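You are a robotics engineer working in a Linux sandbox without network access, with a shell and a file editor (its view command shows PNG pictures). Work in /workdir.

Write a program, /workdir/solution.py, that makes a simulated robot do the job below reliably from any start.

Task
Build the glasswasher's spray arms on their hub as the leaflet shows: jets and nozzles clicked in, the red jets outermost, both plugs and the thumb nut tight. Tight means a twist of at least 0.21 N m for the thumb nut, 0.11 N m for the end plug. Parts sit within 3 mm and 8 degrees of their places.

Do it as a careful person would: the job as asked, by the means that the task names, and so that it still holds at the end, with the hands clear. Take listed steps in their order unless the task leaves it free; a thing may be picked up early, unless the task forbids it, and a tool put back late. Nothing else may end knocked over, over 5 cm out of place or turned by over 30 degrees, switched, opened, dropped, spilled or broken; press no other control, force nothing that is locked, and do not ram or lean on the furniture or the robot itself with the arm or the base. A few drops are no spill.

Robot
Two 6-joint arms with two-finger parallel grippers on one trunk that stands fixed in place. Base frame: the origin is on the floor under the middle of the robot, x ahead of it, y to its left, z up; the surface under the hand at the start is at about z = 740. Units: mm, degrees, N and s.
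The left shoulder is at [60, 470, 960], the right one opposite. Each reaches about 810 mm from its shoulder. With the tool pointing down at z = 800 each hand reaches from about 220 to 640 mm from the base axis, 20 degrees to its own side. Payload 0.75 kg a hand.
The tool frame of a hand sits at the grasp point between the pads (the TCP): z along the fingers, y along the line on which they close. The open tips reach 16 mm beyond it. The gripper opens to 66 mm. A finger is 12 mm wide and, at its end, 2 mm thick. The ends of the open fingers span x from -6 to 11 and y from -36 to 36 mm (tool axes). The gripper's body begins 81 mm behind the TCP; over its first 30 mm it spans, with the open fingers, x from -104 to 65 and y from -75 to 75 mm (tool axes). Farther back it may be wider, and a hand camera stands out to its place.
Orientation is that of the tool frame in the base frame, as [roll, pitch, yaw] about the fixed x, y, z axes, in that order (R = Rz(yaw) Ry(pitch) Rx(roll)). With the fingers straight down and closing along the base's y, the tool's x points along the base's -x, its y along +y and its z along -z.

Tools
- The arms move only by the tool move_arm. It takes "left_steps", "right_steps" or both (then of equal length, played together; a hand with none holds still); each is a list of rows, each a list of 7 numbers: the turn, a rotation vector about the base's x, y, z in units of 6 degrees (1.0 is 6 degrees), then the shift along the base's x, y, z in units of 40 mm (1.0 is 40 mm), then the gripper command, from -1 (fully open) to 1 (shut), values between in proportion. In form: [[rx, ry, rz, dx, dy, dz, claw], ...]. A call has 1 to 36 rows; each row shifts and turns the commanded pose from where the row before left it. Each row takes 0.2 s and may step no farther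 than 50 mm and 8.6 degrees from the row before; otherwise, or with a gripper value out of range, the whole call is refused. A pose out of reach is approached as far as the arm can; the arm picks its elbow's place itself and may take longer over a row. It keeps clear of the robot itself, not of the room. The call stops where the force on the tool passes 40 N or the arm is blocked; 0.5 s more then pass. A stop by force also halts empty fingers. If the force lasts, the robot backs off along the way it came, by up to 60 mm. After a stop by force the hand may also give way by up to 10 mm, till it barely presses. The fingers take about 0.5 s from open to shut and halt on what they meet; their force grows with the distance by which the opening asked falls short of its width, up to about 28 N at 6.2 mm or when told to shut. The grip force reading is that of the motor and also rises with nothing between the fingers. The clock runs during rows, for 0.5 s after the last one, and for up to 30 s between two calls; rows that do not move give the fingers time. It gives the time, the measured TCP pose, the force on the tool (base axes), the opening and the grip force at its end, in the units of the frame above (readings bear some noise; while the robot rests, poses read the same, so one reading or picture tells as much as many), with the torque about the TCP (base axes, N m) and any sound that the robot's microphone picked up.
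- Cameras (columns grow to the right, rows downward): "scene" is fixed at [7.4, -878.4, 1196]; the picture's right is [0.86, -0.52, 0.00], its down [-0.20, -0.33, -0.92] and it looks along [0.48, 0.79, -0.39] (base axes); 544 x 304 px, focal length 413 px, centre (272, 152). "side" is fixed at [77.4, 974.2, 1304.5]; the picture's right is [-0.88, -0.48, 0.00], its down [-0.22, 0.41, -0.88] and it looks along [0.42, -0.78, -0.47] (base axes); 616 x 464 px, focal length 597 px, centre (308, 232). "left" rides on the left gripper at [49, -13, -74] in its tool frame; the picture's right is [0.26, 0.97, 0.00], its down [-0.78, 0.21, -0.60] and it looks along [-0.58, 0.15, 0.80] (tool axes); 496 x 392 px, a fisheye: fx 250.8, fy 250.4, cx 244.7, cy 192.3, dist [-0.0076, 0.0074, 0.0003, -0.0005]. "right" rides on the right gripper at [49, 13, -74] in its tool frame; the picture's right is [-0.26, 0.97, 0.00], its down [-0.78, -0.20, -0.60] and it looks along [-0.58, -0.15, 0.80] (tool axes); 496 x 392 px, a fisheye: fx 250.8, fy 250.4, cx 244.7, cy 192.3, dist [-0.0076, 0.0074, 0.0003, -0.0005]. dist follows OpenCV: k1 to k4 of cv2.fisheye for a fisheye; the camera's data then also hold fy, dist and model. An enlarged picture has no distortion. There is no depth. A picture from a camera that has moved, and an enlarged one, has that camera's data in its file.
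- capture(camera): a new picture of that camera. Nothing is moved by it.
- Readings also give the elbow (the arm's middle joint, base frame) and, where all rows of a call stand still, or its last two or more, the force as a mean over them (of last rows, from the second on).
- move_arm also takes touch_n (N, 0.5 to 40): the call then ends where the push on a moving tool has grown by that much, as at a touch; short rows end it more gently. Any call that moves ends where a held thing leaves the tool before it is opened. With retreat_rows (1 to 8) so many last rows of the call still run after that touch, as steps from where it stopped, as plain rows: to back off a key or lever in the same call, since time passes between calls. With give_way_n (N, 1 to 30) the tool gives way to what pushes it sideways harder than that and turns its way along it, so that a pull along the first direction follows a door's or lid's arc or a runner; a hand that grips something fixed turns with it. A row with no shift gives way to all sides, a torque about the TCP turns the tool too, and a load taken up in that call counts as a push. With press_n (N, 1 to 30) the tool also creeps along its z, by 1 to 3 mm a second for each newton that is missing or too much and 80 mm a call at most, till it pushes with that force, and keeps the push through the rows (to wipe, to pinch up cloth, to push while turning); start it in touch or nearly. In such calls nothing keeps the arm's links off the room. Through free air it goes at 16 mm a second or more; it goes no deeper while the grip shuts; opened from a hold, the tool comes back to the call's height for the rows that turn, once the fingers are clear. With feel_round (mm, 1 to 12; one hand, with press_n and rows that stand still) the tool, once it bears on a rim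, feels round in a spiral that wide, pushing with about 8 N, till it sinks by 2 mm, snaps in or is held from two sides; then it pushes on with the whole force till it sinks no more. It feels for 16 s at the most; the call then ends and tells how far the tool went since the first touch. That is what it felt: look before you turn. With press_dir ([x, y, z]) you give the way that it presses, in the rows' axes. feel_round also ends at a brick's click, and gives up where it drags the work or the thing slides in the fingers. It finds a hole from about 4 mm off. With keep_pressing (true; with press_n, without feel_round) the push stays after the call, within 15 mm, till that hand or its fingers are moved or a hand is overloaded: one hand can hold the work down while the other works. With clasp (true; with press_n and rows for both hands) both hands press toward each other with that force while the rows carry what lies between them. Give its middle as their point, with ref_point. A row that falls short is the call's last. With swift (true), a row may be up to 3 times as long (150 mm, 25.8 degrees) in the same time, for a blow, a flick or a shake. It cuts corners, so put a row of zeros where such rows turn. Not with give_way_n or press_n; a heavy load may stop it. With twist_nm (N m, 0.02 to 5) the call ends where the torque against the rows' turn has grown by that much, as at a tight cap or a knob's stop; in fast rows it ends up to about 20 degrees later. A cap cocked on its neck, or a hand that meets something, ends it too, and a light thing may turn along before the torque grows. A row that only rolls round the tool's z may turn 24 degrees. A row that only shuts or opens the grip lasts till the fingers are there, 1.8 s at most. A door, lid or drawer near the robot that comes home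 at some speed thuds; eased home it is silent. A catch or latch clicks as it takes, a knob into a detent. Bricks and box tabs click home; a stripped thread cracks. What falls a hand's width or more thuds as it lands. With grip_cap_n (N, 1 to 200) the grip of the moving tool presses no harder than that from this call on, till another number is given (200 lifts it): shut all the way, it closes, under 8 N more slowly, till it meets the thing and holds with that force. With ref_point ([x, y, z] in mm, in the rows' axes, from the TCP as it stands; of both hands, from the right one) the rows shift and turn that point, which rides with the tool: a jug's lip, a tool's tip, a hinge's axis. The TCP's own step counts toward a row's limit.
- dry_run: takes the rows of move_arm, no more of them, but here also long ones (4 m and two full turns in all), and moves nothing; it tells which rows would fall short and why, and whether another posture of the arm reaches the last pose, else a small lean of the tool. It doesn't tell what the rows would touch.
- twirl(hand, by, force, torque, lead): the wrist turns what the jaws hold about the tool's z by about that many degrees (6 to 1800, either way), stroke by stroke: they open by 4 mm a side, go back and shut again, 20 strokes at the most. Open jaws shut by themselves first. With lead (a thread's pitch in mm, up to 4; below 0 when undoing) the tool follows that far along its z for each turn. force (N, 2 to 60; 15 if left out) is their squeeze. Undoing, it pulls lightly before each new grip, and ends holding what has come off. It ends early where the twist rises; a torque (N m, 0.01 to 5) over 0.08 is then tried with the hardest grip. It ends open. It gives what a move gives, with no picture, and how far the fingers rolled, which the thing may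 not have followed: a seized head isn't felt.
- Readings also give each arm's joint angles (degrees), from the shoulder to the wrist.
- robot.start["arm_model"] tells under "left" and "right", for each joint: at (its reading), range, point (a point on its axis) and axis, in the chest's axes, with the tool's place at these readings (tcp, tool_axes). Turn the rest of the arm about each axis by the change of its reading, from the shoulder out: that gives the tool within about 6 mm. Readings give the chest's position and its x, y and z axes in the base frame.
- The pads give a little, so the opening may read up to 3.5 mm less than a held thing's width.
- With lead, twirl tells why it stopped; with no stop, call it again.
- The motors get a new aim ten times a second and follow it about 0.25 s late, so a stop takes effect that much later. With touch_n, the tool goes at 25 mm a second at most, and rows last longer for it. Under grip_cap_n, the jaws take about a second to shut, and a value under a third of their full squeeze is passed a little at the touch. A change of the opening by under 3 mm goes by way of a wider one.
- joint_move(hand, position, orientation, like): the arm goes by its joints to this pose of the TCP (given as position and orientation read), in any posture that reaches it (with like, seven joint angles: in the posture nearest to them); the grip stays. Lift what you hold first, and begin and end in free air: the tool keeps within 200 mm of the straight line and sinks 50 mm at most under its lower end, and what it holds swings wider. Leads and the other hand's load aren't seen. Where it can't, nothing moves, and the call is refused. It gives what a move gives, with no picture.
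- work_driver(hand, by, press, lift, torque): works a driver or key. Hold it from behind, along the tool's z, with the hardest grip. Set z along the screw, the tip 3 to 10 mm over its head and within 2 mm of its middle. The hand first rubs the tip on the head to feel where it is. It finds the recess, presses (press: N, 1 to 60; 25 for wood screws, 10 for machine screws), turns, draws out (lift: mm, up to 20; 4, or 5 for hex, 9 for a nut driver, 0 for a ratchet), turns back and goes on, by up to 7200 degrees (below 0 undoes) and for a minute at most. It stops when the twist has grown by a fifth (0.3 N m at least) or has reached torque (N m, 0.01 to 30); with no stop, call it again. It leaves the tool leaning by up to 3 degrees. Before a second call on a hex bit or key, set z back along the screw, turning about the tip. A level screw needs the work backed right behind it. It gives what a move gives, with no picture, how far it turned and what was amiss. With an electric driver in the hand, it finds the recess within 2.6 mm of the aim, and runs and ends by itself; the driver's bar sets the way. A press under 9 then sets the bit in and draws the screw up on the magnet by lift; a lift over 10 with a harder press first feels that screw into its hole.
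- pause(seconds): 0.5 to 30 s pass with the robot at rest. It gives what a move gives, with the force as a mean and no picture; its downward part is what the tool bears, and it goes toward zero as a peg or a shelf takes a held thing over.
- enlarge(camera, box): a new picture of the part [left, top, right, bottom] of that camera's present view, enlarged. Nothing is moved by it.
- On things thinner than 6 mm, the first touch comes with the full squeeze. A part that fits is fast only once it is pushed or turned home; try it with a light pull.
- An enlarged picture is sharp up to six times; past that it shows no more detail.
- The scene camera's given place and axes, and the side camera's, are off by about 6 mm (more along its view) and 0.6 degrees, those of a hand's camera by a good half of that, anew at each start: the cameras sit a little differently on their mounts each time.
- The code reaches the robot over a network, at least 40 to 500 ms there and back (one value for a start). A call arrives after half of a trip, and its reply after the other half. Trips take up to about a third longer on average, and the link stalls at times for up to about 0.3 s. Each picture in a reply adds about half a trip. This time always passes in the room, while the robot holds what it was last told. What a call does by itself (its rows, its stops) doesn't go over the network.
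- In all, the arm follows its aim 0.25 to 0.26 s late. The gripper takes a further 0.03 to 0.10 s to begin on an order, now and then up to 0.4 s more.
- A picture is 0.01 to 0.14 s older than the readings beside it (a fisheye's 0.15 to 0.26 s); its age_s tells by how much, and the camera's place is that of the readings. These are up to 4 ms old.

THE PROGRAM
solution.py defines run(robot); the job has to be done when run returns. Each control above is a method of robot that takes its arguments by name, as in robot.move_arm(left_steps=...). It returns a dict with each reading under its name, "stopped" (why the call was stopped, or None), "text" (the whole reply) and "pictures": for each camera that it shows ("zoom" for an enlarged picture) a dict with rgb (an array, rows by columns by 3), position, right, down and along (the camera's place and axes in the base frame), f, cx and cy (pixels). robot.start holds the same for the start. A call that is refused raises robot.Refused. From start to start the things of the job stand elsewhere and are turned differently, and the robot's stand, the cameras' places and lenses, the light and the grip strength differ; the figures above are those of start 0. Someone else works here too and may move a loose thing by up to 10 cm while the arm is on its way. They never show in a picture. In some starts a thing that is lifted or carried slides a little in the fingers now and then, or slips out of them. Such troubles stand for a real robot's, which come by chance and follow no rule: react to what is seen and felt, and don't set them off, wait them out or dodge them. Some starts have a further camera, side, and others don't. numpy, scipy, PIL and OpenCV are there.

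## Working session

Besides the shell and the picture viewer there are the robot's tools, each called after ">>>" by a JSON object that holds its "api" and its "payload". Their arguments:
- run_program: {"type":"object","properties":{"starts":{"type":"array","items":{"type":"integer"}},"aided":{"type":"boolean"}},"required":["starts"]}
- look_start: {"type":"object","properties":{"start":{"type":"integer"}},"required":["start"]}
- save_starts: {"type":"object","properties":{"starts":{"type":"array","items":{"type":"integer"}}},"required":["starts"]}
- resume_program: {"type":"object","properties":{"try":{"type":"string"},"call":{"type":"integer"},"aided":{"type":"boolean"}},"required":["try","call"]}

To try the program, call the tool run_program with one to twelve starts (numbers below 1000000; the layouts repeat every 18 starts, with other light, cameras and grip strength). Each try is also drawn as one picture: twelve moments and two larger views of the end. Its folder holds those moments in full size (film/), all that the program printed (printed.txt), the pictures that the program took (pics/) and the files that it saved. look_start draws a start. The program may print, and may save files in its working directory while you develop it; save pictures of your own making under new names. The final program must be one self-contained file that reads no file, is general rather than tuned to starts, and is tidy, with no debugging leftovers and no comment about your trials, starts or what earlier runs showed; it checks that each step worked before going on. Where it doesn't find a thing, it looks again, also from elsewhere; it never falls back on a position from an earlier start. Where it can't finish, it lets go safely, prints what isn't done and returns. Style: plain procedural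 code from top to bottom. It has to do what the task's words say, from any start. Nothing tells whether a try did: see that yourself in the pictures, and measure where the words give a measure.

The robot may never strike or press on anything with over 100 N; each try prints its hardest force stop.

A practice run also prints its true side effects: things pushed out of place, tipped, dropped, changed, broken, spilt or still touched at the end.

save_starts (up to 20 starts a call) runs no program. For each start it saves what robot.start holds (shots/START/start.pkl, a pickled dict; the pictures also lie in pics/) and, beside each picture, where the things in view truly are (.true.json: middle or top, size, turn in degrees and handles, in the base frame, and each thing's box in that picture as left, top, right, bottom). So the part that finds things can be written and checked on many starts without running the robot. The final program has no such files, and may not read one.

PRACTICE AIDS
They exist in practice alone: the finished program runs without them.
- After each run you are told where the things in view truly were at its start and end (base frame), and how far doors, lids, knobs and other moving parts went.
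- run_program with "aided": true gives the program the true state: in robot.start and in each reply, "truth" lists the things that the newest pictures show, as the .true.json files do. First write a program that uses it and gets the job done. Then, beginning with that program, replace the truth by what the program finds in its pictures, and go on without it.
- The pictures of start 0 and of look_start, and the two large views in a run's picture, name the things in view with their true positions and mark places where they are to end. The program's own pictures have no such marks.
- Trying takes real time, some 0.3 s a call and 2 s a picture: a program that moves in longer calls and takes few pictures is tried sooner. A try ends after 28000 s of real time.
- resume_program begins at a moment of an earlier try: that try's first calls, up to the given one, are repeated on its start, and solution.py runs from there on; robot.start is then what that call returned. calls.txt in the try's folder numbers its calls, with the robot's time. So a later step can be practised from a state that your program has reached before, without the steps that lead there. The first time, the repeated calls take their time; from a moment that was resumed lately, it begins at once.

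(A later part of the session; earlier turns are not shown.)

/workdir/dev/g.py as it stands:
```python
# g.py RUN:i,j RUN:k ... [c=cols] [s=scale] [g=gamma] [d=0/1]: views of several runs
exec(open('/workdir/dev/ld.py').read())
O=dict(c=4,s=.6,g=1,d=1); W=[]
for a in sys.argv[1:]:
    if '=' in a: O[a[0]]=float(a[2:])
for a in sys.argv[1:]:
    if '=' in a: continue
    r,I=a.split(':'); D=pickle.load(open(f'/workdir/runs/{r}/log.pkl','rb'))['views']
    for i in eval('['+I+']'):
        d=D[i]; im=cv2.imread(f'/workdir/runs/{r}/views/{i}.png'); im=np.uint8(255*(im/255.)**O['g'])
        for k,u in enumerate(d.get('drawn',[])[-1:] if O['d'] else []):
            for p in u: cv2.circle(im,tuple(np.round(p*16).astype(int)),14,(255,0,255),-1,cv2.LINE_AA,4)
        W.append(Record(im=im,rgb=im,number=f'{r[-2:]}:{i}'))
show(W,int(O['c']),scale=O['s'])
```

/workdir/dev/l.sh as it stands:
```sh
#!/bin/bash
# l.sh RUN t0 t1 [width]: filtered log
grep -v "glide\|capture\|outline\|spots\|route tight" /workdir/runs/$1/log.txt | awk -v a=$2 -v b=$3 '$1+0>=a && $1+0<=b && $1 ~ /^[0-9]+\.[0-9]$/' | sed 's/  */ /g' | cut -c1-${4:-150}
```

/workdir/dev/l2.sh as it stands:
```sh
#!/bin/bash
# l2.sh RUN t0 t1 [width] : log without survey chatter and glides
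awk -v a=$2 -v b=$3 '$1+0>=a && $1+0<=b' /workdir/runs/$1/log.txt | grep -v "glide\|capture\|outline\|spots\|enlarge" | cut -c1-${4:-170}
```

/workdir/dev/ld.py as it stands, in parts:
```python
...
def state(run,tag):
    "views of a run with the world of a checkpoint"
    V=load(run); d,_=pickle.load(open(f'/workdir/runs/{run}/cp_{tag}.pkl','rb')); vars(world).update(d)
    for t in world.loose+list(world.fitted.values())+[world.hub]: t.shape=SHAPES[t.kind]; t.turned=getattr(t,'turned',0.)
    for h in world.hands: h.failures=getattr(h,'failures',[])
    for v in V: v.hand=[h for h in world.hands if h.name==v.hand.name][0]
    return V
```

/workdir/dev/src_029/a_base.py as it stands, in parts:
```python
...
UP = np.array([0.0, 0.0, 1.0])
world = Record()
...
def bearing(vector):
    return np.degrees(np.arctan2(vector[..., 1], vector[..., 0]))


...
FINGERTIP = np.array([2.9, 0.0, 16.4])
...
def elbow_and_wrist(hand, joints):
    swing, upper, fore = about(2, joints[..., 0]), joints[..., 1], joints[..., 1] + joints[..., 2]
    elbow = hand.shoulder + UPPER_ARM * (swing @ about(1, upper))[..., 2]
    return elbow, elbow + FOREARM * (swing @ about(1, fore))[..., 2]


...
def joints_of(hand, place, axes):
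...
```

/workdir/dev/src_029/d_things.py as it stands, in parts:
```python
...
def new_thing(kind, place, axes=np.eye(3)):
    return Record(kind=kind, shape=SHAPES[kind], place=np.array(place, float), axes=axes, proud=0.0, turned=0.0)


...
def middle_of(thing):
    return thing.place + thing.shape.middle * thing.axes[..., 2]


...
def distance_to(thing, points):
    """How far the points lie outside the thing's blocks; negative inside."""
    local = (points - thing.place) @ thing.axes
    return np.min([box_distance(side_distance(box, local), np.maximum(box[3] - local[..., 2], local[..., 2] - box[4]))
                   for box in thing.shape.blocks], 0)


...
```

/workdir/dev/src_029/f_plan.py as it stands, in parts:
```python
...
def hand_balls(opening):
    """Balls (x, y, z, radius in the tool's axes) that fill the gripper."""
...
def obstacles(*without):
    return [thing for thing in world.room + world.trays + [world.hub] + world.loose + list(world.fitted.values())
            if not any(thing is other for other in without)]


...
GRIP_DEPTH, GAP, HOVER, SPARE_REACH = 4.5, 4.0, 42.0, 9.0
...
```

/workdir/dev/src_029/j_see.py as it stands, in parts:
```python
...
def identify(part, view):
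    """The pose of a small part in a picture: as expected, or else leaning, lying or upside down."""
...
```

View /workdir/dev/o.png

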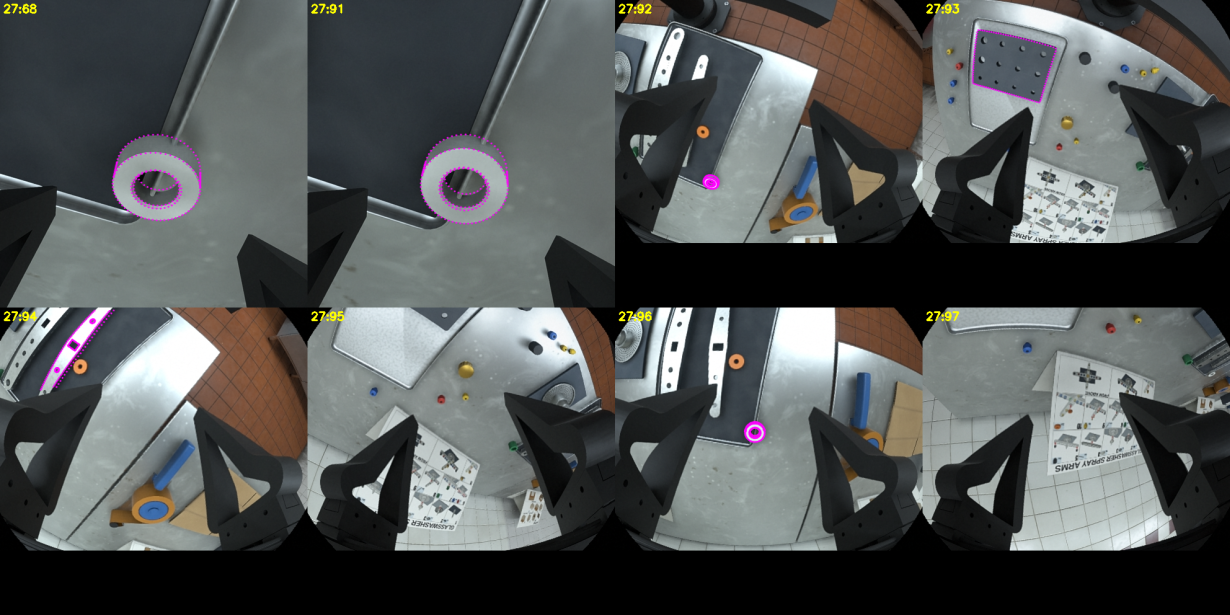

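```bash
cd /workdir; awk '$1+0>=358 && $1+0<=370' runs/029_start27/log.txt | cut -c1-160; awk '$1+0>=453 && $1+0<=463' runs/029_start27/log.txt | cut -c1-160;  awk '$1+0>=635 && $1+0<=645' runs/029_start27/log.txt | cut -c1-160; grep "outline mat" runs/029_start27/log.txt; python3 dev/g.py 029_start27:68,137,160 c=3 s=.85 g=.6; ls shots/9 shots/27
```

```text
 358.9   inspect bearing ring v 68 [642.  516.3 745. ] d [ 0.8  1.2 -1.8] tilt 0.7 sup 0.71 0.8
 360.7       glide [-1.2 -2.5  1.1] F [-4.5 -0.7  2.1] 
 361.6       glide [-0.2 -1.3 -0.1] F [-4.5 -1.1  1.1] 
 362.8       glide [-1.4 -0.3  0.1] F [-5.6 -0.3  1.5] 
 363.6       glide [2.  0.2 1.3] F [-1.7 -0.3  1.2] 
 365.1   grip 38.9 24.3
 366.6       glide [ -6.6   1.8 -12.9] F [  7.    0.7 -10. ] 
 366.6 route tight [-3.5 12.2 27.9 35.6 40.  40.  40.  40.  40.  40.  40.  40.  40.  40.  40.  40.  40.  40.  40.  40.  40.  40.  40.  40.  40.  38.8 39.2 29.9 
 368.3        move_arm stopped in row 6 (left hand): the held thing left the tool; the commanded pose is now the measured one {'stopped in row 6 (left hand)': '
 369.2 LOST bearing ring [616.2 468.7 832.6]
 453.7   inspect bearing ring v 91 [623.7 492.2 745.2] d [ 0.9  1.3 -1.8] tilt 0.65 sup 0.74 0.8
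 455.4       glide [-0.5 -1.   0.5] F [-5.5  0.2  1.2] 
 456.7       glide [-0.3  0.8  0.8] F [-5.3 -0.6  2.1] 
 458.1   grip 38.6 24.0
 459.7       glide [ -4.9   2.9 -10.5] F [ 8.7  0.9 -7.4] 
 459.7 route tight [-0.4 15.5 31.4 39.2 40.  40.  40.  40.  40.  40.  40.  40.  40.  40.  40.  40.  40.  40.  40.  40.  40.  40.  40.  38.9 39.  30.4 17.8  5. ]
 461.3        move_arm stopped in row 5 (left hand): the held thing left the tool; the commanded pose is now the measured one {'stopped in row 5 (left hand)': '
 462.2 LOST bearing ring [604.8 465.  833.1]
 635.1   inspect bearing ring v 137 [602.  473.  745.2] d [ 0.9  1.2 -1.8] tilt 0.75 sup 0.74 0.8
 636.9       glide [-0.5 -0.1 -0.6] F [-4.3 -0.3  1.9] 
 637.9       glide [-0.3  0.1  0.2] F [-4.5  0.3  0.2] 
 639.4   grip 38.6 24.6
 640.8       glide [-4.6  2.5 -9.9] F [ 7.9  0.  -8.7] 
 640.8 route tight [ 0.2 15.4 30.5 38.3 40.  40.  40.  40.  40.  40.  40.  40.  40.  40.  40.  40.  40.  40.  40.  40.  40.  40.  37.7 38.4 30.4 17.8  5. ]
 643.4        move_arm stopped in row 10 (left hand): the held thing left the tool; the commanded pose is now the measured one {'stopped in row 10 (left hand)':
 644.2 LOST bearing ring [522.  297.1 890.7]
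  57.4 outline mat tray 0.76 [478. 410. 740.]
 159.2 outline mat tray 0.76 [478. 410. 740.]
 432.7 outline mat tray 0.76 [458. 390. 740.]
 525.5 outline mat tray 0.77 [444. 386. 740.]
 615.5 outline mat tray 0.77 [432. 376. 740.]
 708.2 outline mat tray 0.44 [ 450. -282.  740.]
 801.3 outline mat tray 0.44 [ 452. -282.  740.]
 884.1 outline mat tray 0.44 [ 452. -282.  740.]
1008.4 outline mat tray 0.45 [ 452. -282.  740.]
1083.7 outline mat tray 0.43 [ 452. -282.  740.]
1185.1 outline mat tray 0.44 [ 452. -282.  740.]
1258.3 outline mat tray 0.44 [ 452. -282.  740.]
1336.5 outline mat tray 0.44 [ 450. -282.  740.]
1428.1 outline mat tray 0.44 [ 452. -282.  740.]
1502.0 outline mat tray 0.43 [ 452. -282.  740.]
1581.2 outline mat tray 0.43 [ 450. -282.  740.]
1679.7 outline mat tray 0.44 [ 452. -282.  740.]
shots/27:
pics
start.pkl

shots/9:
pics
start.pkl
```

View /workdir/dev/o.png

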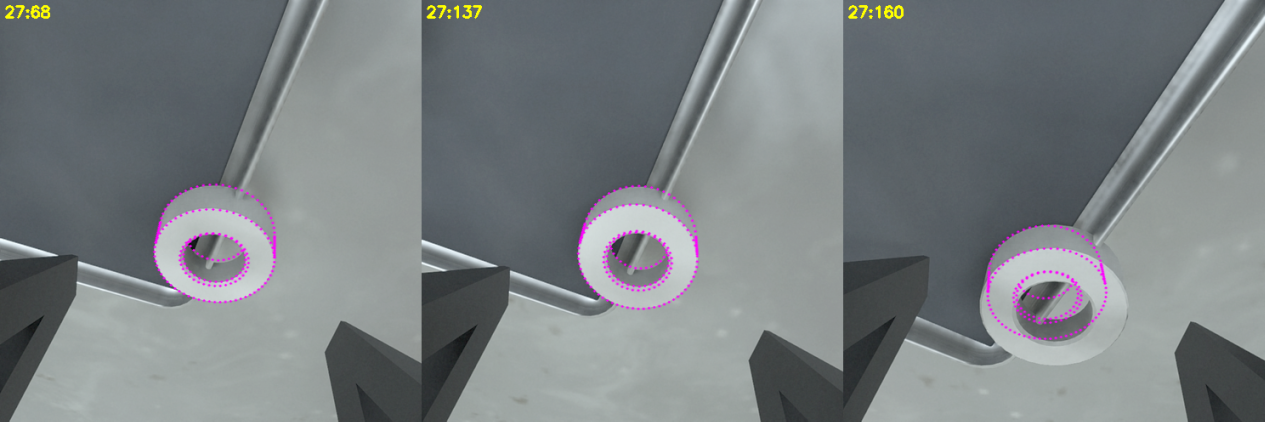

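```bash
cd /workdir; rm dev/l2.sh; dev/l.sh 029_start30 1432 2040 175 | head -120
```

```text
1443.3 inspect nozzle v 222 [632.7 -62. 745.3] d [ 6.7 -4. 5.3] tilt 90.3 sup 0.77 0.87
1443.3 LEG None nozzle [632.7 -62. 745.3] right [142.5 3.5 72. 12. ] to [ 562.5 -212.5 751. ] cost 38.44
1456.9 inspect nozzle v 223 [639.3 -34.6 744.3] d [ 6.6 27.4 -1. ] tilt 90.56 sup 0.0 0.52
1461.2 inspect nozzle v 224 [637.3 -43.5 743.8] d [ 4.6 18.5 -1.5] tilt 75.24 sup 0.56 0.65
1461.2 LEG 16 nozzle [637.3 -43.5 743.8] right [ 37.5 3.5 168. 6. ] to [271.1 163. 862. ] cost 5.52
1478.3 inspect nozzle v 225 [633.2 -64.2 744.3] d [ -4.1 -20.7 0.5] tilt 90.42 sup 0.8 0.93
1478.3 LEG None nozzle [633.2 -64.2 744.3] right [135. 3.5 72. 12. ] to [297.5 -57.5 747. ] cost 49.45
1497.3 inspect nozzle v 226 [638.3 -38. 743.9] d [ 5.1 26.2 -0.3] tilt 83.42 sup 0.54 0.8
1497.3 LEG 16 nozzle [638.3 -38. 743.9] right [-37.5 3.5 0. -12. ] to [271.1 163. 862. ] cost 10.58
1509.6 inspect nozzle v 227 [638.2 -38.1 744. ] d [-0.1 -0.2 0. ] tilt 83.08 sup 0.58 0.83
1515.1 grip 12.5 24.6
1523.2 held v 228 [-3. 0.2 0.8] [ 3.1 -6.5 3. ] sup 0.53
1523.2 carrier v 229 [385.9 153.7 854.3] d [ 0.1 -0.3 -0.2] [-0. -0. -0.6] sup 0.51 29
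1531.4 at 0 0 [ 0.1 -0.5 1.5] [ 0.7 -0.2 2. ]
1532.5 at 0 3 [ 0.3 0.2 -4.5] [-1.1 -3. 2.9]
1536.1 at 0 3 wiggle [ 2.2 1.9 -5.5] [-2.4 -5.5 4.3]
1536.1 held v 231 [-1.4 0.4 -2.8] [-0.3 -9. -0.4] sup 0.43
1536.1 carrier v 232 [386.3 153.4 853.8] d [ 0.3 -0.4 -0.4] [-0.1 -0.6 0.6] sup 0.61 72
1536.1 entered? [ 1.3 3. -2.8] tilt 9.17
1542.1 at 0 6 [ 3.6 1.7 -6.8] [1.8 4.2 5.3]
1542.1 held v 234 [-0.1 0.3 -1.1] [-0.7 -2. -1. ] sup 0.47
1542.1 carrier v 235 [386.7 153.2 853.9] d [ 0.4 -0.2 0. ] [-0.1 -0.6 1.2] sup 0.71 67
1542.1 entered? [ 3.4 -0.1 -5. ] tilt 2.02
1546.3 at 0 8 [ 4.4 1.9 -4.7] [0.5 1.9 5.1]
1546.3 held v 237 [-0.2 0.1 -0.3] [-0.2 -0.4 -0.2] sup 0.45
1546.3 carrier v 238 [386.7 153.4 854.2] d [0. 0.2 0.4] [0. 0. 0.4] sup 0.71 67
1546.3 entered? [ 4.2 1.4 -5.1] tilt 0.92
1549.8 at 0 11 [ 4.6 2.1 -7.2] [-1.6 -1.9 7.4]
1549.8 held v 240 [ 0.6 0. -0.3] [-0.5 -2.2 -0.8] sup 0.45
1549.8 carrier v 241 [386.7 153.3 854. ] d [ 0. -0.1 -0.2] [-0. -0.3 0.1] sup 0.71 66
1549.8 entered? [ 4.6 1.6 -5.6] tilt 2.94
1557.0 carrier v 243 [387. 153.2 853.2] d [ 0.3 -0. -1.3] [ 0. -0.1 -3.1] sup 0.69 335
1557.0 seated? 16 v 245 [6.5 3.9 2.3] tilt 0.11 sup 0.59
1557.0 LEG 16 nozzle [266.7 158.8 854.7] left [ 7.5 3.5 12. 0. ] to [272.6 164.9 861.2] cost 8.92
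1570.7 inspect nozzle v 246 [264.6 163.4 861.4] d [-2.1 4.6 6.6] tilt 87.42 sup 0.54 0.79
1570.7 LEG 16 nozzle [264.6 163.4 861.4] right [ 45. 3.5 84. -12. ] to [272.6 164.9 861.2] cost 11.25
1594.3 inspect nozzle v 247 [265.8 160.7 865.2] d [ 1.2 -2.7 3.8] tilt 0.51 sup 0.55 0.82
1594.3 LEG 16 nozzle [265.8 160.7 865.2] left [15. 3.5 0. 0. ] to [272.6 164.9 861.2] cost 0.51
1608.1 inspect nozzle v 248 [265.7 161.8 865.8] d [-0.1 1.1 0.6] tilt 0.33 sup 0.61 0.82
1608.1 carrier v 249 [386.9 154.1 854.1] d [-0.1 0.9 -0.4] [-0.1 0. 0.2] sup 0.78 345
1608.1 seated? 16 v 251 [6.2 4.2 3.3] tilt 0.13 sup 0.59
1617.6 grip 12.5 24.7
1621.8 held v 252 [ 0.4 1. -1.2] [ 0.2 -3.8 -0. ] sup 0.36
1621.8 carrier v 253 [387.3 154.3 853.5] d [ 0.3 0.2 -1. ] [-0. -0.2 -0. ] sup 0.81 127
1627.3 at 0 0 [-0.6 -0.1 0.9] [ 0.6 -0.2 1.7]
1628.5 at 0 3 [ 1.8 -0.8 -1. ] [ 0.6 -0.4 1. ]
1631.8 at 0 3 wiggle [ 2.2 -1.2 -3.1] [ 1.1 -3. 1.2]
1631.8 held v 255 [0.5 0.1 0.1] [-0. 3.6 0. ] sup 0.34
1631.8 carrier v 256 [386.4 154.5 852.9] d [-0.8 0.2 -0.6] [-0.3 -1.4 -0.7] sup 0.56 59
1631.8 entered? [1.4 0. 0.2] tilt 5.55
1636.5 at 0 6 [ 1.7 -0.1 -2.1] [ 1.6 -3.2 3.9]
1636.5 held v 258 [-0.8 0.1 -4.5] [-0. 1.6 0. ] sup 0.34
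1636.5 carrier v 259 [386.3 154.4 852.6] d [-0.2 -0.1 -0.2] [-0.3 -0.7 -0.3] sup 0.58 57
1636.5 entered? [1.6 0.2 4.1] tilt 2.73
1640.5 at 0 8 [1.4 0.4 0.8] [-1.2 -2.1 12.3]
1640.5 held v 261 [-0.5 -0.2 0.7] [-0.1 -0.7 0. ] sup 0.39
1640.5 carrier v 262 [386.2 154.3 852.3] d [-0.1 -0.1 -0.3] [-0.3 -1. -0.3] sup 0.54 63
1640.5 entered? [0.8 1.6 2.6] tilt 0.93
1644.2 at 0 11 [0.9 1.2 1.4] [ 1.5 -5. 12. ]
1644.2 held v 264 [0.3 0. 0.5] [-0.3 2.1 0.1] sup 0.35
1644.2 carrier v 265 [386.2 154.1 852.1] d [-0. -0.2 -0.2] [-0.4 -0.9 0.2] sup 0.5 63
1644.2 entered? [0.8 0.6 3.1] tilt 3.12
1651.4 carrier v 267 [387.4 153.8 854. ] d [ 1.2 -0.3 -0.5] [-0. -0.1 0.6] sup 0.74 104
1651.4 seated? 16 v 269 [0.3 1.4 3. ] tilt 6.71 sup 0.44
1651.4 PRESS 16 left [ 7.5 0. 300. 0. ] 0.04
1656.0 carrier v 270 [386.9 154.4 853.9] d [-0.4 0.7 -0.6] [ 0.1 -0.1 0.2] sup 0.77 252
1656.0 seated? 16 v 272 [ 4. -0.5 4.2] tilt 11.48 sup 0.59
1656.0 LEG 16 nozzle [272.6 164.9 864.9] left [ 7.5 3.5 168. 0. ] to [272.6 166.5 861.9] cost 0.55
1660.8 inspect nozzle v 273 [274.1 166.4 891.2] d [ 1.6 1.5 26.3] tilt 167.96 sup 0.67 0.88
1660.8 LEG None nozzle [274.1 166.4 891.2] left [-105. 0. 180. 0.] to [302.5 302.5 747. ] cost 71.19
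1677.6 inspect nozzle v 274 [272.8 167.3 891.7] d [-1.4 0.9 0.6] tilt 167.78 sup 0.74 0.69
1684.9 grip 12.5 25.0
1693.4 held v 275 [-0.1 1.5 1.1] [ 0.2 -0.5 -0.9] sup 0.58
1704.0 inspect nozzle v 276 [304.6 299.5 746.1] d [ 2.1 -2.7 -0.2] tilt 91.21 sup 0.79 0.92
1704.0 LEG None nozzle [304.6 299.5 746.1] left [ 60. 3.5 336. -6. ] to [440. 410. 748.] cost 10.8
1720.8 inspect nozzle v 277 [303.7 302. 745.8] d [-0.9 2.4 -0.3] tilt 90.01 sup 0.82 0.9
1728.5 UNSETTLED 4.61
1731.7 LEG None nozzle [303.7 302. 745.8] left [-60. 0. 144. -6.] to [370. 410. 748.] cost 11.42
1748.9 inspect nozzle v 278 [305.2 300. 747.6] d [ 1.6 -1.9 1.7] tilt 90.09 sup 0.79 0.79
1755.7 move_arm stopped in row 2 (left hand): the force on the tool passed its limit at 41 N (the readings are from after the stop); the commanded pose is now the measured one
1758.8 LEG None nozzle [305.2 300. 747.6] left [ 97.5 0. 348. 0. ] to [300. 30.6 747. ] cost 11.5
1778.5 inspect nozzle v 279 [303.9 302.5 745.7] d [-1.3 2.5 -1.9] tilt 90.59 sup 0.79 0.93
1785.4 grip 12.5 25.0
1793.2 held v 280 [-0.8 0.8 -1.2] [-0.1 -0.1 -0.8] sup 0.64
1802.0 inspect nozzle v 281 [301. 31.5 746.3] d [ 0.6 0.3 -1.2] tilt 90.67 sup 0.75 0.88
1802.0 LEG 16 nozzle [301. 31.5 746.3] right [ 37.5 3.5 324. 12. ] to [272.6 166.5 861.9] cost 5.57
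1824.3 inspect nozzle v 282 [299.8 30. 743.8] d [-1.3 -1.5 -2.6] tilt 89.17 sup 0.8 0.84
1830.9 move_arm stopped in row 2 (right hand): the force on the tool passed its limit at 40 N (the readings are from after the stop); the commanded pose is now the measured on
1834.0 LEG 16 nozzle [299.8 30. 743.8] right [-45. 3.5 156. 0. ] to [272.6 166.5 861.9] cost 6.05
1853.5 inspect nozzle v 283 [299.3 34.3 745.7] d [-0.5 4.3 2. ] tilt 90.04 sup 0.9 0.77
1862.0 grip 12.5 25.0
1871.2 held v 284 [ 0.8 1.7 -0.4] [-0.1 0.8 -0.1] sup 0.91
1871.2 carrier v 285 [386.6 154.4 854.4] d [-0.3 -0.1 -0.1] [-0. -0. -0.3] sup 0.62 40
1876.2 at 0 0 [0.7 1. 0.1] [ 0.2 -0.3 2.5]
1877.3 at 0 3 [ 0.5 1.7 -2.8] [-1.6 -4.2 4.9]
1880.6 at 0 3 wiggle [ 0.2 2.3 -3.8] [-2. -3.7 4.5]
1880.6 held v 287 [ 0.5 -0.2 -0.5] [-0.1 -0.1 -0.1] sup 0.92
1880.6 carrier v 288 [386.7 153.9 853.6] d [ 0.1 -0.5 -0.8] [-0.1 -1. 2. ] sup 0.66 70
1880.6 entered? [ 0.4 -2.2 -0.3] tilt 1.26
1884.5 at 0 6 [-0.1 1.3 -2.1] [3.8 9.1 4.8]
1884.5 held v 290 [0.6 0.1 1.3] [-0.1 6.5 -0.1] sup 0.92
1884.5 carrier v 291 [387. 153.6 853.3] d [ 0.2 -0.3 -0.3] [-0.1 -0.7 0.8] sup 0.64 88
1884.5 entered? [ 0.4 -1.9 -0.9] tilt 6.61
1889.6 move_arm {'heard': 'snap'}
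1889.6 at 0 8 [ 0.1 -1.7 -6.7] snap [0.4 3.1 9.3]
1894.6 carrier v 293 [386.8 154. 853.2] d [-0.1 0.4 -1.3] [-0. -0.2 0.8] sup 0.77 357
1894.6 seated? 16 v 295 [0.6 0.3 1. ] tilt 2.98 sup 0.9
1894.6 CHECKPOINT 16 call 899
1894.6 LEG 17 thrust washer [508. 670. 740.] left [ 7.5 0. 24. 0. ] to [386.8 154. 870.5] cost 1.12
1906.6 inspect thrust washer v 296 [513.1 678. 739.3] d [ 5.1 8. -0.7] tilt 1.58 sup 0.82 0.93
1913.7 grip 28.7 24.7
1920.7 held v 297 [-0.5 1.3 -0. ] [ 0. 4. -0.] sup 0.75
1920.7 carrier v 298 [385.6 155.5 740.8] d [-1.2 1.7 0.3] [ 0. 0.1 -0.1] sup 0.72 297
1927.3 at 13 0 [-0.8 0.1 13.8] [ 1. -0.4 2.4]
1929.0 at 0 0 [-0. 0.1 0.9] [0.6 0.4 1.7]
1934.0 carrier v 300 [385.6 155.5 740.9] d [-0. -0.1 0. ] [-0. -0.2 0. ] sup 0.85 323
1934.0 seated? 17 v 302 [ 0.3 -0.3 -0.7] tilt 0.16 sup 0.84
1934.0 CHECKPOINT 17 call 921
1934.0 LEG 18 thumb nut [ 658. -130. 740.] right [45. 0. 12. 0.] to [385.6 155.8 878.9] cost 3.18
1945.7 inspect thumb nut v 303 [ 661.7 -125.8 738.7] d [ 3.7 4.2 -1.3] tilt 0.29 sup 0.72 0.86
```

```bash
cd /workdir; python3 dev/g.py 029_start30:222,223,224,225,226,227,228,231,237,245,247,252,255,258,269,272,273,277,278,282 c=5 s=.5
```

```text
(no output)
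```

View /workdir/dev/o.png

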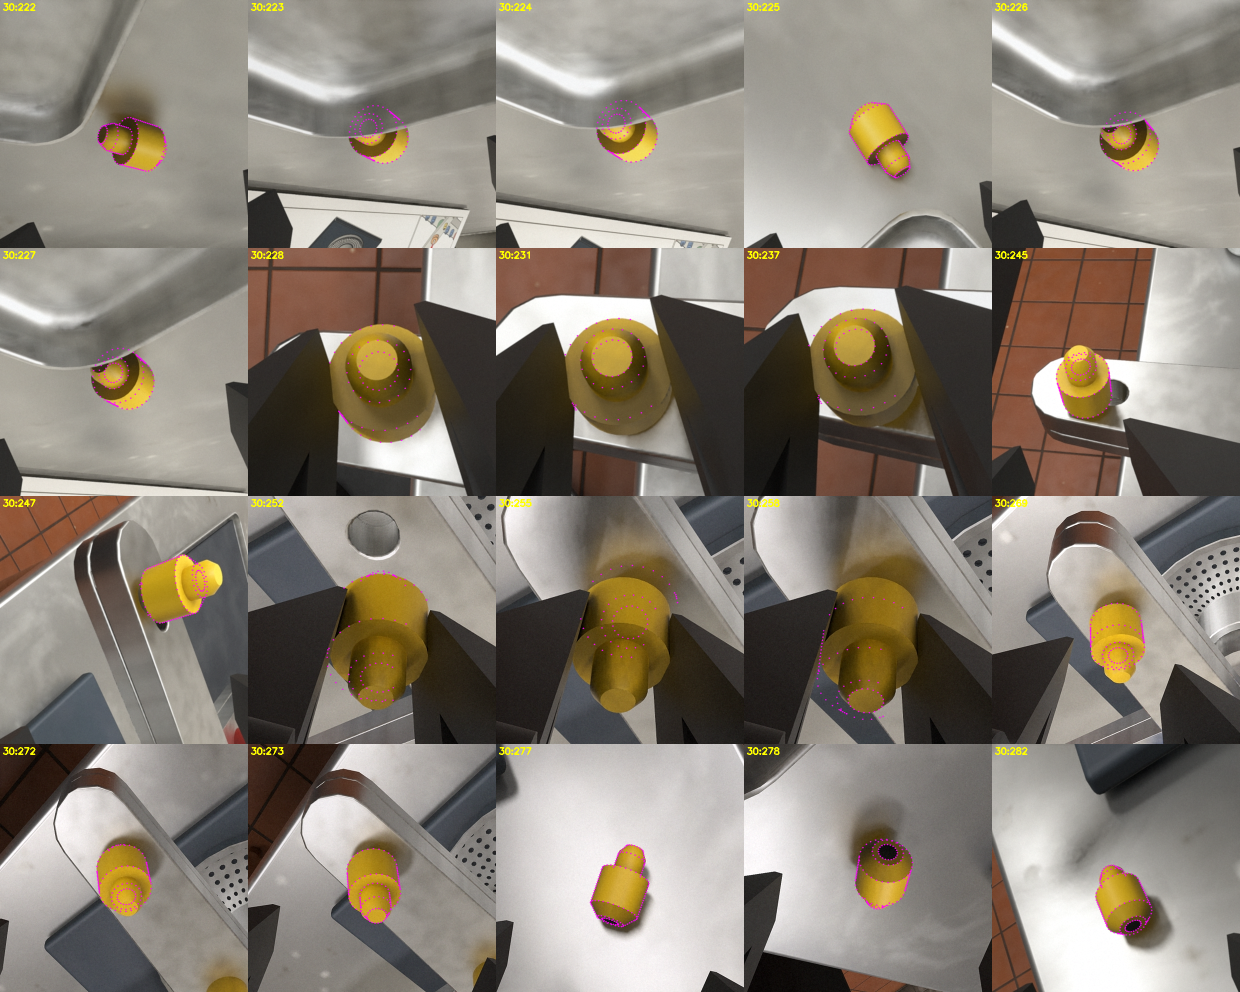

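```bash
cd /workdir; awk '($1+0>=1720 && $1+0<=1759)||($1+0>=1824&&$1+0<=1834)' runs/029_start30/log.txt | sed 's/  */ /g' | cut -c1-130; echo; dev/l.sh 029_start31 558 860 150 | grep -v "twist\|stroke \|carrier"
```

```text
1720.8 inspect nozzle v 277 [303.7 302. 745.8] d [-0.9 2.4 -0.3] tilt 90.01 sup 0.82 0.9
1723.3 glide [ 3. -1.1 2.9] F [1.5 0.3 1.5] 
1724.7 glide [ 2. -1. 1.4] F [-0.5 -0.2 1.6] 
1725.8 glide [ 0.7 -0.4 0.2] F [0.8 0.6 0.9] 
1727.1 glide [2.4 3.3 4.7] F [-3.4 10.7 22.7] 
1728.5 glide [2.5 3.5 4.5] F [-7. 10.8 27.8] 
1728.5 UNSETTLED 4.61
1731.7 glide [ 0.5 -2.9 -3.5] F [-0.1 -1.1 -2.9] 
1731.7 LEG None nozzle [303.7 302. 745.8] left [-60. 0. 144. -6.] to [370. 410. 748.] cost 11.42
1748.9 inspect nozzle v 278 [305.2 300. 747.6] d [ 1.6 -1.9 1.7] tilt 90.09 sup 0.79 0.79
1751.4 glide [ 5.6 -0.3 2.1] F [-1.3 1.2 2.4] 
1752.7 glide [ 0.1 -0.5 0.2] F [ 1.3 -0.4 0.9] 
1754.0 glide [1.8 4.2 4.8] F [-8.1 12.4 23.7] 
1755.7 move_arm stopped in row 2 (left hand): the force on the tool passed its limit at 41 N (the readings are from after the stop
1756.8 glide [1.6 4.3 4.9] F [-1.1 0. -1.9] 
1758.8 glide [-0.3 -3.2 -0.5] F [ 0. -0.5 -3.1] 
1758.8 LEG None nozzle [305.2 300. 747.6] left [ 97.5 0. 348. 0. ] to [300. 30.6 747. ] cost 11.5
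1824.3 inspect nozzle v 282 [299.8 30. 743.8] d [-1.3 -1.5 -2.6] tilt 89.17 sup 0.8 0.84
1826.8 glide [2.8 2.5 1.4] F [-3.2 -7. 9.5] 
1828.1 glide [-0.1 1.9 0.7] F [ 1.3 2.2 -2.5] 
1829.4 glide [-0.8 1.2 0.2] F [ 1.6 2.1 -2. ] 
1830.9 move_arm stopped in row 2 (right hand): the force on the tool passed its limit at 40 N (the readings are from after the sto
1832.0 glide [ 8. -1.6 9.4] F [ 0.2 -1.4 -0.1] 
1834.0 glide [-0.6 -1.2 3.1] F [ 1.2 2. -2.4] 
1834.0 LEG 16 nozzle [299.8 30. 743.8] right [-45. 3.5 156. 0. ] to [272.6 166.5 861.9] cost 6.05

 568.5 inspect end plug v 84 [ 339.6 -409.9 776. ] d [-0.4 0.1 36. ] tilt 178.99 sup 0.64 0.72
 568.5 LEG None end plug [ 339.6 -409.9 776. ] right [127.5 0. 324. 0. ] to [ 358.7 -398.7 752.4] cost 18.68
 581.2 inspect end plug v 85 [ 339.2 -405.9 774.4] d [-0.4 4. -1.6] tilt 178.77 sup 0.61 0.85
 587.3 UNSETTLED 13.39
 589.8 LEG None end plug [ 339.2 -405.9 774.4] right [135. 0. 108. 0.] to [ 370. -394. 752.4] cost 18.93
 602.7 inspect end plug v 86 [ 344.7 -411.5 773.7] d [ 5.6 -5.6 -0.7] tilt 175.85 sup 0.7 0.83
 602.7 LEG None end plug [ 344.7 -411.5 773.7] right [135. 0. 180. 0.] to [ 370. -394. 752.4] cost 19.19
 612.7 inspect end plug v 87 [ 343.7 -414.5 774.3] d [-1.1 -3. 0.6] tilt 176.08 sup 0.65 0.79
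 612.7 LEG None end plug [ 343.7 -414.5 774.3] right [135. 0. 60. 0.] to [ 370. -394. 752.4] cost 18.99
 624.7 inspect end plug v 88 [ 344.2 -409.3 774.2] d [ 0.5 5.2 -0.1] tilt 176.47 sup 0.69 0.83
 624.7 LEG None end plug [ 344.2 -409.3 774.2] right [135. 0. 168. 0.] to [ 370. -394. 752.4] cost 19.0
 637.1 inspect end plug v 89 [ 343.7 -413.6 773.7] d [-0.5 -4.3 -0.5] tilt 176.67 sup 0.68 0.78
 637.1 LEG None end plug [ 343.7 -413.6 773.7] right [135. 0. 60. 0.] to [ 370. -394. 752.4] cost 19.04
 648.3 inspect end plug v 90 [ 344.4 -409.5 774. ] d [0.7 4.1 0.3] tilt 175.91 sup 0.66 0.8
 648.3 LEG None end plug [ 344.4 -409.5 774. ] right [135. 0. 168. 0.] to [ 370. -394. 752.4] cost 19.0
 659.3 inspect end plug v 91 [ 343.9 -413.3 774.3] d [-0.5 -3.8 0.3] tilt 177.75 sup 0.67 0.81
 664.4 grip 23.4 27.2
 670.6 held v 92 [0.4 0.8 1.2] [ 1. -1.5 1. ] sup 0.56
 677.2 inspect end plug v 93 [ 364. -429.3 744.9] d [ -8.1 -36.1 -10.9] tilt 70.77 sup 0.53 0.44
 677.2 LEG None end plug [ 364. -429.3 744.9] right [ 37.5 0. 264. 0. ] to [430. 0. 740.] cost 6.34
 691.0 inspect end plug v 94 [ 370.7 -392.2 755.1] d [ 6.7 37.1 10.2] tilt 90.0 sup 0.76 0.86
 691.0 LEG None end plug [ 370.7 -392.2 755.1] right [ 45. 0. 180. 0.] to [430. 0. 740.] cost 7.91
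 705.2 inspect end plug v 95 [ 371.8 -395.5 754. ] d [ 1.2 -3.3 -1.1] tilt 92.55 sup 0.69 0.84
 705.2 LEG None end plug [ 371.8 -395.5 754. ] right [ 52.5 0. 180. 0. ] to [430. 0. 740.] cost 8.64
 714.0 inspect end plug v 96 [ 371.8 -396.1 755.8] d [-0. -0.6 1.8] tilt 91.5 sup 0.63 0.87
 718.3 grip 23.4 27.4
 726.6 held v 97 [0.3 0.4 1.4] [-0.1 2.3 0.2] sup 0.51
 733.9 inspect end plug v 98 [430.4 1.8 744.8] d [-0.2 -0.6 0.9] tilt 0.63 sup 0.63 0.54
 733.9 LEG 4 end plug [430.4 1.8 744.8] left [ 7.5 0. 12. 0. ] to [557.1 294.8 820.2] cost 0.64
 746.8 inspect end plug v 99 [431.5 1.5 743.9] d [ 1.1 -0.3 -0.9] tilt 0.29 sup 0.83 0.79
 752.0 grip 23.8 27.3
 757.2 held v 100 [ 0.2 0.8 -0.3] [-0.1 -0.8 0. ] sup 0.76
 761.9 at 3 0 [0.2 0.3 5.5] [ 0.7 -0.9 4. ]
 762.7 at 3 1.5 [0.2 0.4 4.4] [-4.9 2.3 4.3]
 765.7 at 3 1.5 wiggle [-0.1 2.5 2.4] [-4.7 1.3 -0.3]
 765.7 held v 103 [ 0.3 -0.2 -0.1] [ 0.5 1.1 -0.1] sup 0.71
 765.7 entered? [-0.1 1.5 7.3] tilt 0.93
 769.9 at 3 3 wiggle [0.5 1.7 4.2] [-4.8 0.2 4.5]
 769.9 held v 106 [ 0.3 -0.4 -0.1] [ 0.3 1.3 -0. ] sup 0.7
 769.9 entered? [-0.2 1.6 7.5] tilt 0.95
 769.9 RETRY 4
 772.0 held v 109 [-0.9 0.3 0.3] [-0.8 -3.8 0.1] sup 0.63
 777.6 at 3 0 [-0.5 1.4 5. ] [ 0.4 -0.3 2.3]
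 778.5 at 3 1.5 [-0.1 2. 2.1] [-4.7 2.4 1.8]
 781.5 at 3 1.5 wiggle [0.2 3.9 1. ] [-5.1 1.3 0.7]
 781.5 held v 112 [0.2 0.5 0.3] [-0.1 1.7 0. ] sup 0.67
 781.5 entered? [0.9 1.2 6.5] tilt 1.81
 781.5 thread start 90
 791.0 seated? 4 v 117 [1.3 1.1 6.2] tilt 0.63 sup 0.86
 791.0 strokes 1.83 left [ 0. 0. 60. 0. 0. 0. -90. 0.]
 797.8 seated? 4 v 120 [-0.2 -0.2 6.1] tilt 0.35 sup 0.73
```

```bash
cd /workdir; cat > /tmp/t2.py <<'E'
exec(open('/workdir/dev/ld.py').read())
V=state('029_start30','15')
for n,hi,g in ((277,0,[60,3.5,336,-6]),(278,0,[-60,0,144,-6]),(282,1,[37.5,3.5,324,12]),(279,0,[97.5,0,348,0]),(283,1,[-45,3.5,156,0])):
    h=world.hands[hi]; v=V[n]; place,axes=v.tool; place=place+HOVER*axes[:,2]
    print(n,place,'tool z',axes[:,2],'tool x',axes[:,0],'joints',joints_of(h,place,axes))
    B=hand_balls(22); P=place+B[:,:3]@axes.T
    out=[]
    for t in obstacles(*[p for p in world.loose if p.kind=='nozzle']):
        d=distance_to(t,P)-B[:,3]; i=d.argmin()
        if d[i]<25: out.append((round(d[i],1),t.kind,B[i].round(),((middle_of(t)-place)@axes).round()))
    for o in sorted(out,key=lambda o:o[0]): print('   ',*o)
    e,w=elbow_and_wrist(h,joints_of(h,place,axes)); print('    wrist',w,'elbow',e)
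E
python3 /tmp/t2.py; python3 dev/g.py 029_start30:277 c=1 s=.2
```

```text
277 [323.3 321.3 755.2] tool z [-0.1 -0.6 -0.8] tool x [-0.7 -0.5  0.5] joints [ -6.1  39.1 121.3 -60.2  43.6   1.6]
    5.7 mat tray [ -9.  23. -24.   8.] [-205.  -54. -105.]
    7.9 wash arm [-22. -60. -96.  16.] [  83. -165.   39.]
    8.3 end plug [ -2. -60. -96.  16.] [-10. -90. -71.]
    wrist [352.  438.6 914.6] elbow [ 252.   449.3 1197.3]
278 [315.3 320.7 757.1] tool z [-0.1 -0.6 -0.8] tool x [ 0.8  0.4 -0.4] joints [  -5.    38.3  125.6  -69.2   42.7 -152.1]
    5.2 mat tray [  8. -23. -24.   8.] [222.   3. -99.]
    20.9 end plug [ 16.  60. -96.  16.] [ 44.  91. -63.]
    23.4 wash arm [ 16.  60. -96.  16.] [-26. 182.  52.]
    wrist [331.8 446.4 911.7] elbow [ 249.   453.6 1200. ]
282 [296.6   2.3 747.2] tool z [ 0.   0.8 -0.6] tool x [0.3 0.6 0.8] joints [ 54.2  54.7  97.5 124.6  31.   44.6]
    7.0 steel tray [-14.  27. -62.  12.] [ -61.  201. -139.]
    7.7 rack [-22.  60. -96.  16.] [ -78.  137. -143.]
    14.5 wash arm [ 47.  24. -88.  18.] [168.  38.  79.]
    21.4 end plug [ 47.  24. -88.  18.] [ 81.  50. -59.]
    22.8 crossbar [-22. -60. -96.  16.] [ -35. -235.  -41.]
    wrist [ 288.2 -154.2  871.5] elbow [ 206.2 -267.6 1136.9]
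279 [315.7 311.6 760.1] tool z [ 0.2  0.  -1. ] tool x [-0.7 -0.7 -0.1] joints [-36.   28.7 126.   19.7  19.3 -98.3]
    wrist [282.7 308.2 957.3] elbow [ 178.8  383.7 1228.4]
283 [300.5   8.6 756.7] tool z [ 0.   0.7 -0.7] tool x [ 0.  -0.7 -0.7] joints [  54.8   52.6   92.6   99.6   23.9 -127.5]
    6.5 wash arm [-22. -60. -96.  16.] [-146.  -86.   59.]
    8.5 end plug [-22. -60. -96.  16.] [-43. -66. -66.]
    15.5 rack [ 47. -24. -88.  18.] [ 144.  -98. -129.]
    17.2 steel tray [ 47.   0. -88.  18.] [ 147. -164. -127.]
    wrist [ 299.  -131.7  899.3] elbow [ 200.3 -271.4 1145.7]
```

```bash
cd /workdir; cat > /tmp/t2.py <<'E'
exec(open('/workdir/dev/ld.py').read())
V=state('029_start30','15')
for n,hi,pl,dev in ((277,0,[303.7,302,745.8],[2.5,3.5,4.5]),(278,0,[305.2,300,747.6],[1.8,4.2,4.8]),(282,1,[299.8,30,743.8],[8,-1.6,9.4])):
    h=world.hands[hi]; v=V[n]; _,axes=v.tool
    world.loose=[p for p in world.loose if p.kind!='nozzle']
    r=identify(new_thing('nozzle',[pl[0],pl[1],740]),v); 
    place=r.place+14*r.axes[:,2]-axes@(FINGERTIP-4.5*UP)+dev
    print(n,r.place,place,'tool z',axes[:,2],'tool x',axes[:,0],'joints',joints_of(h,place,axes))
    B=hand_balls(22); P=place+B[:,:3]@axes.T
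    out=[]
    for t in obstacles():
        d=distance_to(t,P)-B[:,3]; i=d.argmin()
        if d[i]<20: out.append((round(d[i],1),t.kind,B[i].round(),((middle_of(t)-place)@axes).round()))
    for o in sorted(out,key=lambda o:o[0]): print('   ',*o)
print([(t.kind,t.place,bearing(t.axes[:,0])) for t in world.trays])
E
python3 /tmp/t2.py
```

```text
277 [303.7 302.  745.9] [319.8 323.8 758.4] tool z [-0.1 -0.6 -0.8] tool x [-0.7 -0.5  0.5] joints [ -5.7  38.2 122.2 -59.8  43.7   1.6]
    7.1 mat tray [ -9.  23. -24.   8.] [-208.  -57. -101.]
    12.3 wash arm [-22. -60. -96.  16.] [  81. -168.   43.]
    12.5 end plug [ -2. -60. -96.  16.] [-12. -93. -67.]
278 [305.3 300.  747.5] [315.7 320.4 762.7] tool z [-0.1 -0.6 -0.8] tool x [ 0.8  0.4 -0.4] joints [  -5.    37.1  125.7  -68.1   43.1 -153.6]
    8.8 mat tray [  8. -23. -24.   8.] [224.  -0. -95.]
282 [299.8  30.  743.8] [306.2   3.3 758.6] tool z [ 0.   0.8 -0.6] tool x [0.3 0.6 0.8] joints [ 53.1  53.4  96.5 119.9  30.2  49. ]
    4.8 steel tray [ -88.    0. -114.   24.] [ -73.  194. -133.]
    11.7 wash arm [ 47.  24. -88.  18.] [156.  32.  85.]
    14.5 end plug [ 47.  24. -88.  18.] [ 69.  43. -53.]
    19.2 rack [-22.  60. -96.  16.] [ -90.  131. -137.]
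[('mat tray', array([512.5, 463.3, 741.7]), np.float64(-6.281649188722947)), ('steel tray', array([ 464.3, -185.3,  740.4]), np.float64(-0.6891383762677529)), ('rack', array([ 398.9, -184.4,  744.2]), np.float64(-0.5968559744875482))]
```

```bash
cd /workdir; dev/l.sh 029_start32 730 1190 165 | grep -v "twist\|stroke \|carrier" | head -90
```

```text
 730.1 seated? 3 v 113 [-0.3 -1. 2.5] tilt 0.44 sup 0.8
 730.1 CHECKPOINT 3 call 394
 730.1 LEG 4 end plug [ 274. -366. 740.] right [ 7.5 0. 120. 0. ] to [ 553.7 -153.8 818.8] cost 0.82
 734.4 inspect end plug v 114 [ 270.3 -365.4 739.7] d [-3.7 0.6 -0.3] tilt 0.11 sup 0.8 0.53
 740.2 grip 23.5 30.6
 745.8 held v 115 [-0.4 1. -0.6] [-0.2 0.4 0. ] sup 0.76
 753.1 at 3 0 [0.5 0.2 4.3] [-1.7 -0.4 3. ]
 754.0 at 3 1.5 [ 0.2 -0.9 2.9] [-2.9 -1.3 2.8]
 757.1 at 3 1.5 wiggle [ 0.8 -0.1 1.1] [2.3 0.5 0.6]
 757.1 held v 118 [ 0.9 0.4 -0.2] [-0.5 2. 0.1] sup 0.76
 757.1 entered? [-0.2 -0.9 6.9] tilt 0.74
 761.5 at 3 3 wiggle [ 0.1 -0.3 4.5] [-1.6 -1.4 5.7]
 761.5 held v 121 [ 0.1 0. -0.4] [-0.1 0.9 0. ] sup 0.75
 761.5 entered? [-0.2 -1. 7.4] tilt 0.56
 761.5 RETRY 4
 764.1 held v 124 [-0.6 -0.4 1.7] [ 0.2 -0.4 -0. ] sup 0.62
 774.5 at 3 0 [ 0.3 -2.4 8.1] [ 6.2 0.4 -3. ]
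 775.6 at 3 1.5 [ 0.3 -1.7 7. ] [ 3.8 -1.5 -0.4]
 778.9 at 3 1.5 wiggle [ 0.1 -0.9 7.4] [ 2.7 0.1 -3.3]
 778.9 held v 127 [ 0.5 0. -1. ] [ 0.3 -0.4 -0.1] sup 0.71
 778.9 entered? [-0.3 -1.4 8.3] tilt 1.34
 783.7 at 3 3 wiggle [-0.2 1.3 6.8] [ 2. -0.6 -1. ]
 783.7 held v 130 [-0.2 -0.2 0.2] [ 0.2 -0.6 -0. ] sup 0.74
 783.7 entered? [-0.3 -1.3 8.5] tilt 1.51
 783.7 RETRY 4
 786.3 held v 133 [-0.3 -0.2 1.4] [ 0.2 1.1 -0. ] sup 0.58
 796.5 at 3 0 [3.3 0.8 4.6] [ 1.4 -0.8 -5.5]
 797.4 at 3 1.5 [3.5 1.1 4.3] [ 7.9 3.4 -4.9]
 800.3 at 3 1.5 wiggle [3.5 2.1 3.8] [ 1.3 -1.8 -6.1]
 800.3 held v 136 [ 1. 0.2 -0.7] [-0.2 0.4 0. ] sup 0.78
 800.3 entered? [-0.2 -1.3 8. ] tilt 0.94
 805.3 at 3 3 wiggle [0.2 3.6 4. ] [ 0.2 -0.9 -0.8]
 805.3 held v 139 [ 0.1 -0.1 0.1] [ 0.5 0.5 -0.1] sup 0.72
 805.3 entered? [-0.4 -1.3 8.2] tilt 1.09
 805.3 RETRY 4
 807.9 held v 142 [-0.5 -0.4 1.2] [ 0.1 -0. -0. ] sup 0.55
 815.3 at 3 0 [-0.1 -2.6 8.4] [10. 1.7 -4.2]
 816.4 at 3 1.5 [ 0.8 -3.6 6.4] [10.2 2.4 -3.7]
 819.9 at 3 1.5 wiggle [ 0.1 -5.6 7.1] [ 4. -0.7 -7. ]
 819.9 held v 145 [ 0.2 0. -0.3] [ 0.6 -0.5 -0.1] sup 0.73
 819.9 entered? [-0.6 -1.4 8.6] tilt 1.44
 825.1 at 3 3 wiggle [-0.3 -4.1 6.7] [10.5 3.3 -1.5]
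 825.1 held v 148 [-0.3 -0.1 0.3] [ 0.1 -0.6 -0. ] sup 0.76
 825.1 entered? [-0.3 -1.4 8.5] tilt 1.81
 825.1 RETRY 4
 827.7 held v 151 [-1.4 -0.4 1.6] [ 0.4 1.3 -0.1] sup 0.55
 835.2 at 3 0 [3.9 5. 9.5] [ 2.4 -1.1 2.4]
 836.3 at 3 1.5 [4. 5. 8.] [-0.5 -2. 2.1]
 839.8 at 3 1.5 wiggle [4.5 5.3 4.9] [ 1.6 -0.1 -0.7]
 839.8 held v 154 [ 2.2 0.3 -1.2] [-0.3 1.2 0.1] sup 0.77
 839.8 entered? [-0.1 -0.9 7.1] tilt 0.34
 845.0 at 3 3 wiggle [ 0.5 -0.3 1.9] [-7.4 -7.8 0.3]
 845.0 held v 157 [ 0.4 0.3 -0.3] [-0.4 1.2 0.1] sup 0.78
 845.0 entered? [-0.3 -0.9 7. ] tilt 0.46
 845.0 RETRY 4
 847.6 held v 160 [-0.8 -0.3 0.9] [ 0.4 -2.4 -0.1] sup 0.54
 851.1 STUCK right [20. 37.9 86.3 4.1 37.7 -3.5] [16.4 41.1 88.8 2.9 38.8 -3.6]
 854.2 STUCK right [20. 38. 86.6 4.1 37.3 -4. ] [16.4 41.1 88.8 2.9 38.8 -3.6]
 857.2 move_arm stopped in row 7 (right hand): the arm was blocked; the commanded pose is now the measured one {'stopped in row 7 (right hand)': 'the arm was blocked
 862.1 held v 161 [-1.9 0.7 -6.9] [-1.7 7.7 0.6] sup 0.79
 864.4 held v 162 [-0.1 0.6 -0.2] [-0.3 -0. 0.1] sup 0.85
 871.5 inspect end plug v 163 [451. -40.1 741.3] d [-0.2 -0.2 -0.3] tilt 0.65 sup 0.78 0.84
 871.5 LEG 4 end plug [451. -40.1 741.3] right [ 15. 0. 132. 0.] to [ 550. -133.4 811.5] cost 0.36
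 874.0 inspect end plug v 164 [451.2 -40.5 741.4] d [ 0.2 -0.3 0.1] tilt 0.64 sup 0.82 0.82
 878.5 grip 23.5 31.4
 883.1 held v 165 [-0.5 0.3 -0. ] [-0.2 0.4 0. ] sup 0.87
 888.6 STUCK right [21.9 37.3 89.8 -6.7 31.1 18.7] [18.8 40. 92.3 -6.5 32.9 17.7]
 891.5 STUCK right [21.7 37.3 89.8 -6. 31.2 17.3] [18.8 40. 92.3 -6.5 32.9 17.7]
 895.0 held v 168 [-1.3 1.7 -5.4] [-0.8 10.7 0.4] sup 0.56
 898.6 held v 169 [ 1. -0.6 -0.6] [-0.3 0.2 0.1] sup 0.68
 906.6 inspect end plug v 170 [ 531.5 -400.3 742.7] d [ 1.4 -0.3 0.6] tilt 0.76 sup 0.8 0.88
 906.6 SURVEY
 968.6 LEG 4 end plug [ 532. -402. 744.] right [ 7.5 0. 12. 0. ] to [ 518.9 -245.6 817. ] cost 0.22
 986.5 inspect end plug v 193 [ 531. -400.4 743.2] d [-1. 1.6 -0.8] tilt 0.4 sup 0.88 0.94
 992.1 grip 23.5 31.0
 996.5 held v 194 [-0.1 1.1 0.4] [-0.5 2.5 0.1] sup 0.67
1000.5 held v 197 [-0.4 0.1 -0.2] [ 0.5 -2.1 -0.1] sup 0.9
1007.5 inspect end plug v 198 [ 529.4 -149.1 740.2] d [ 0.7 0.4 -1.3] tilt 0.72 sup 0.91 0.84
1007.5 SURVEY
1070.5 LEG 4 end plug [ 530. -150. 740.] right [ 7.5 0. 36. 0. ] to [ 534. -317. 816.2] cost 0.29
1088.2 inspect end plug v 221 [ 529.4 -148.9 740.2] d [-0.6 1.1 0.2] tilt 0.53 sup 0.9 0.85
1093.7 grip 23.5 31.4
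1098.1 held v 222 [-0.3 1.3 0.1] [-0.2 -0.4 0. ] sup 0.81
1105.2 at 3 0 [0.2 1.6 4.8] [0.8 0.2 4.9]
1106.1 at 3 1.5 [0.6 0.3 2.6] [ 0.2 -1.4 4. ]
1109.2 at 3 1.5 wiggle [1. 0.8 1.2] [5.4 1.5 1.2]
1109.2 held v 225 [ 0.7 0.8 -0.2] [-1.3 0.8 0.2] sup 0.77
1109.2 entered? [ 0.3 -0.5 5. ] tilt 1.0
1109.2 thread start 90
1119.8 seated? 4 v 230 [-0.3 0.7 6.3] tilt 0.39 sup 0.76
```

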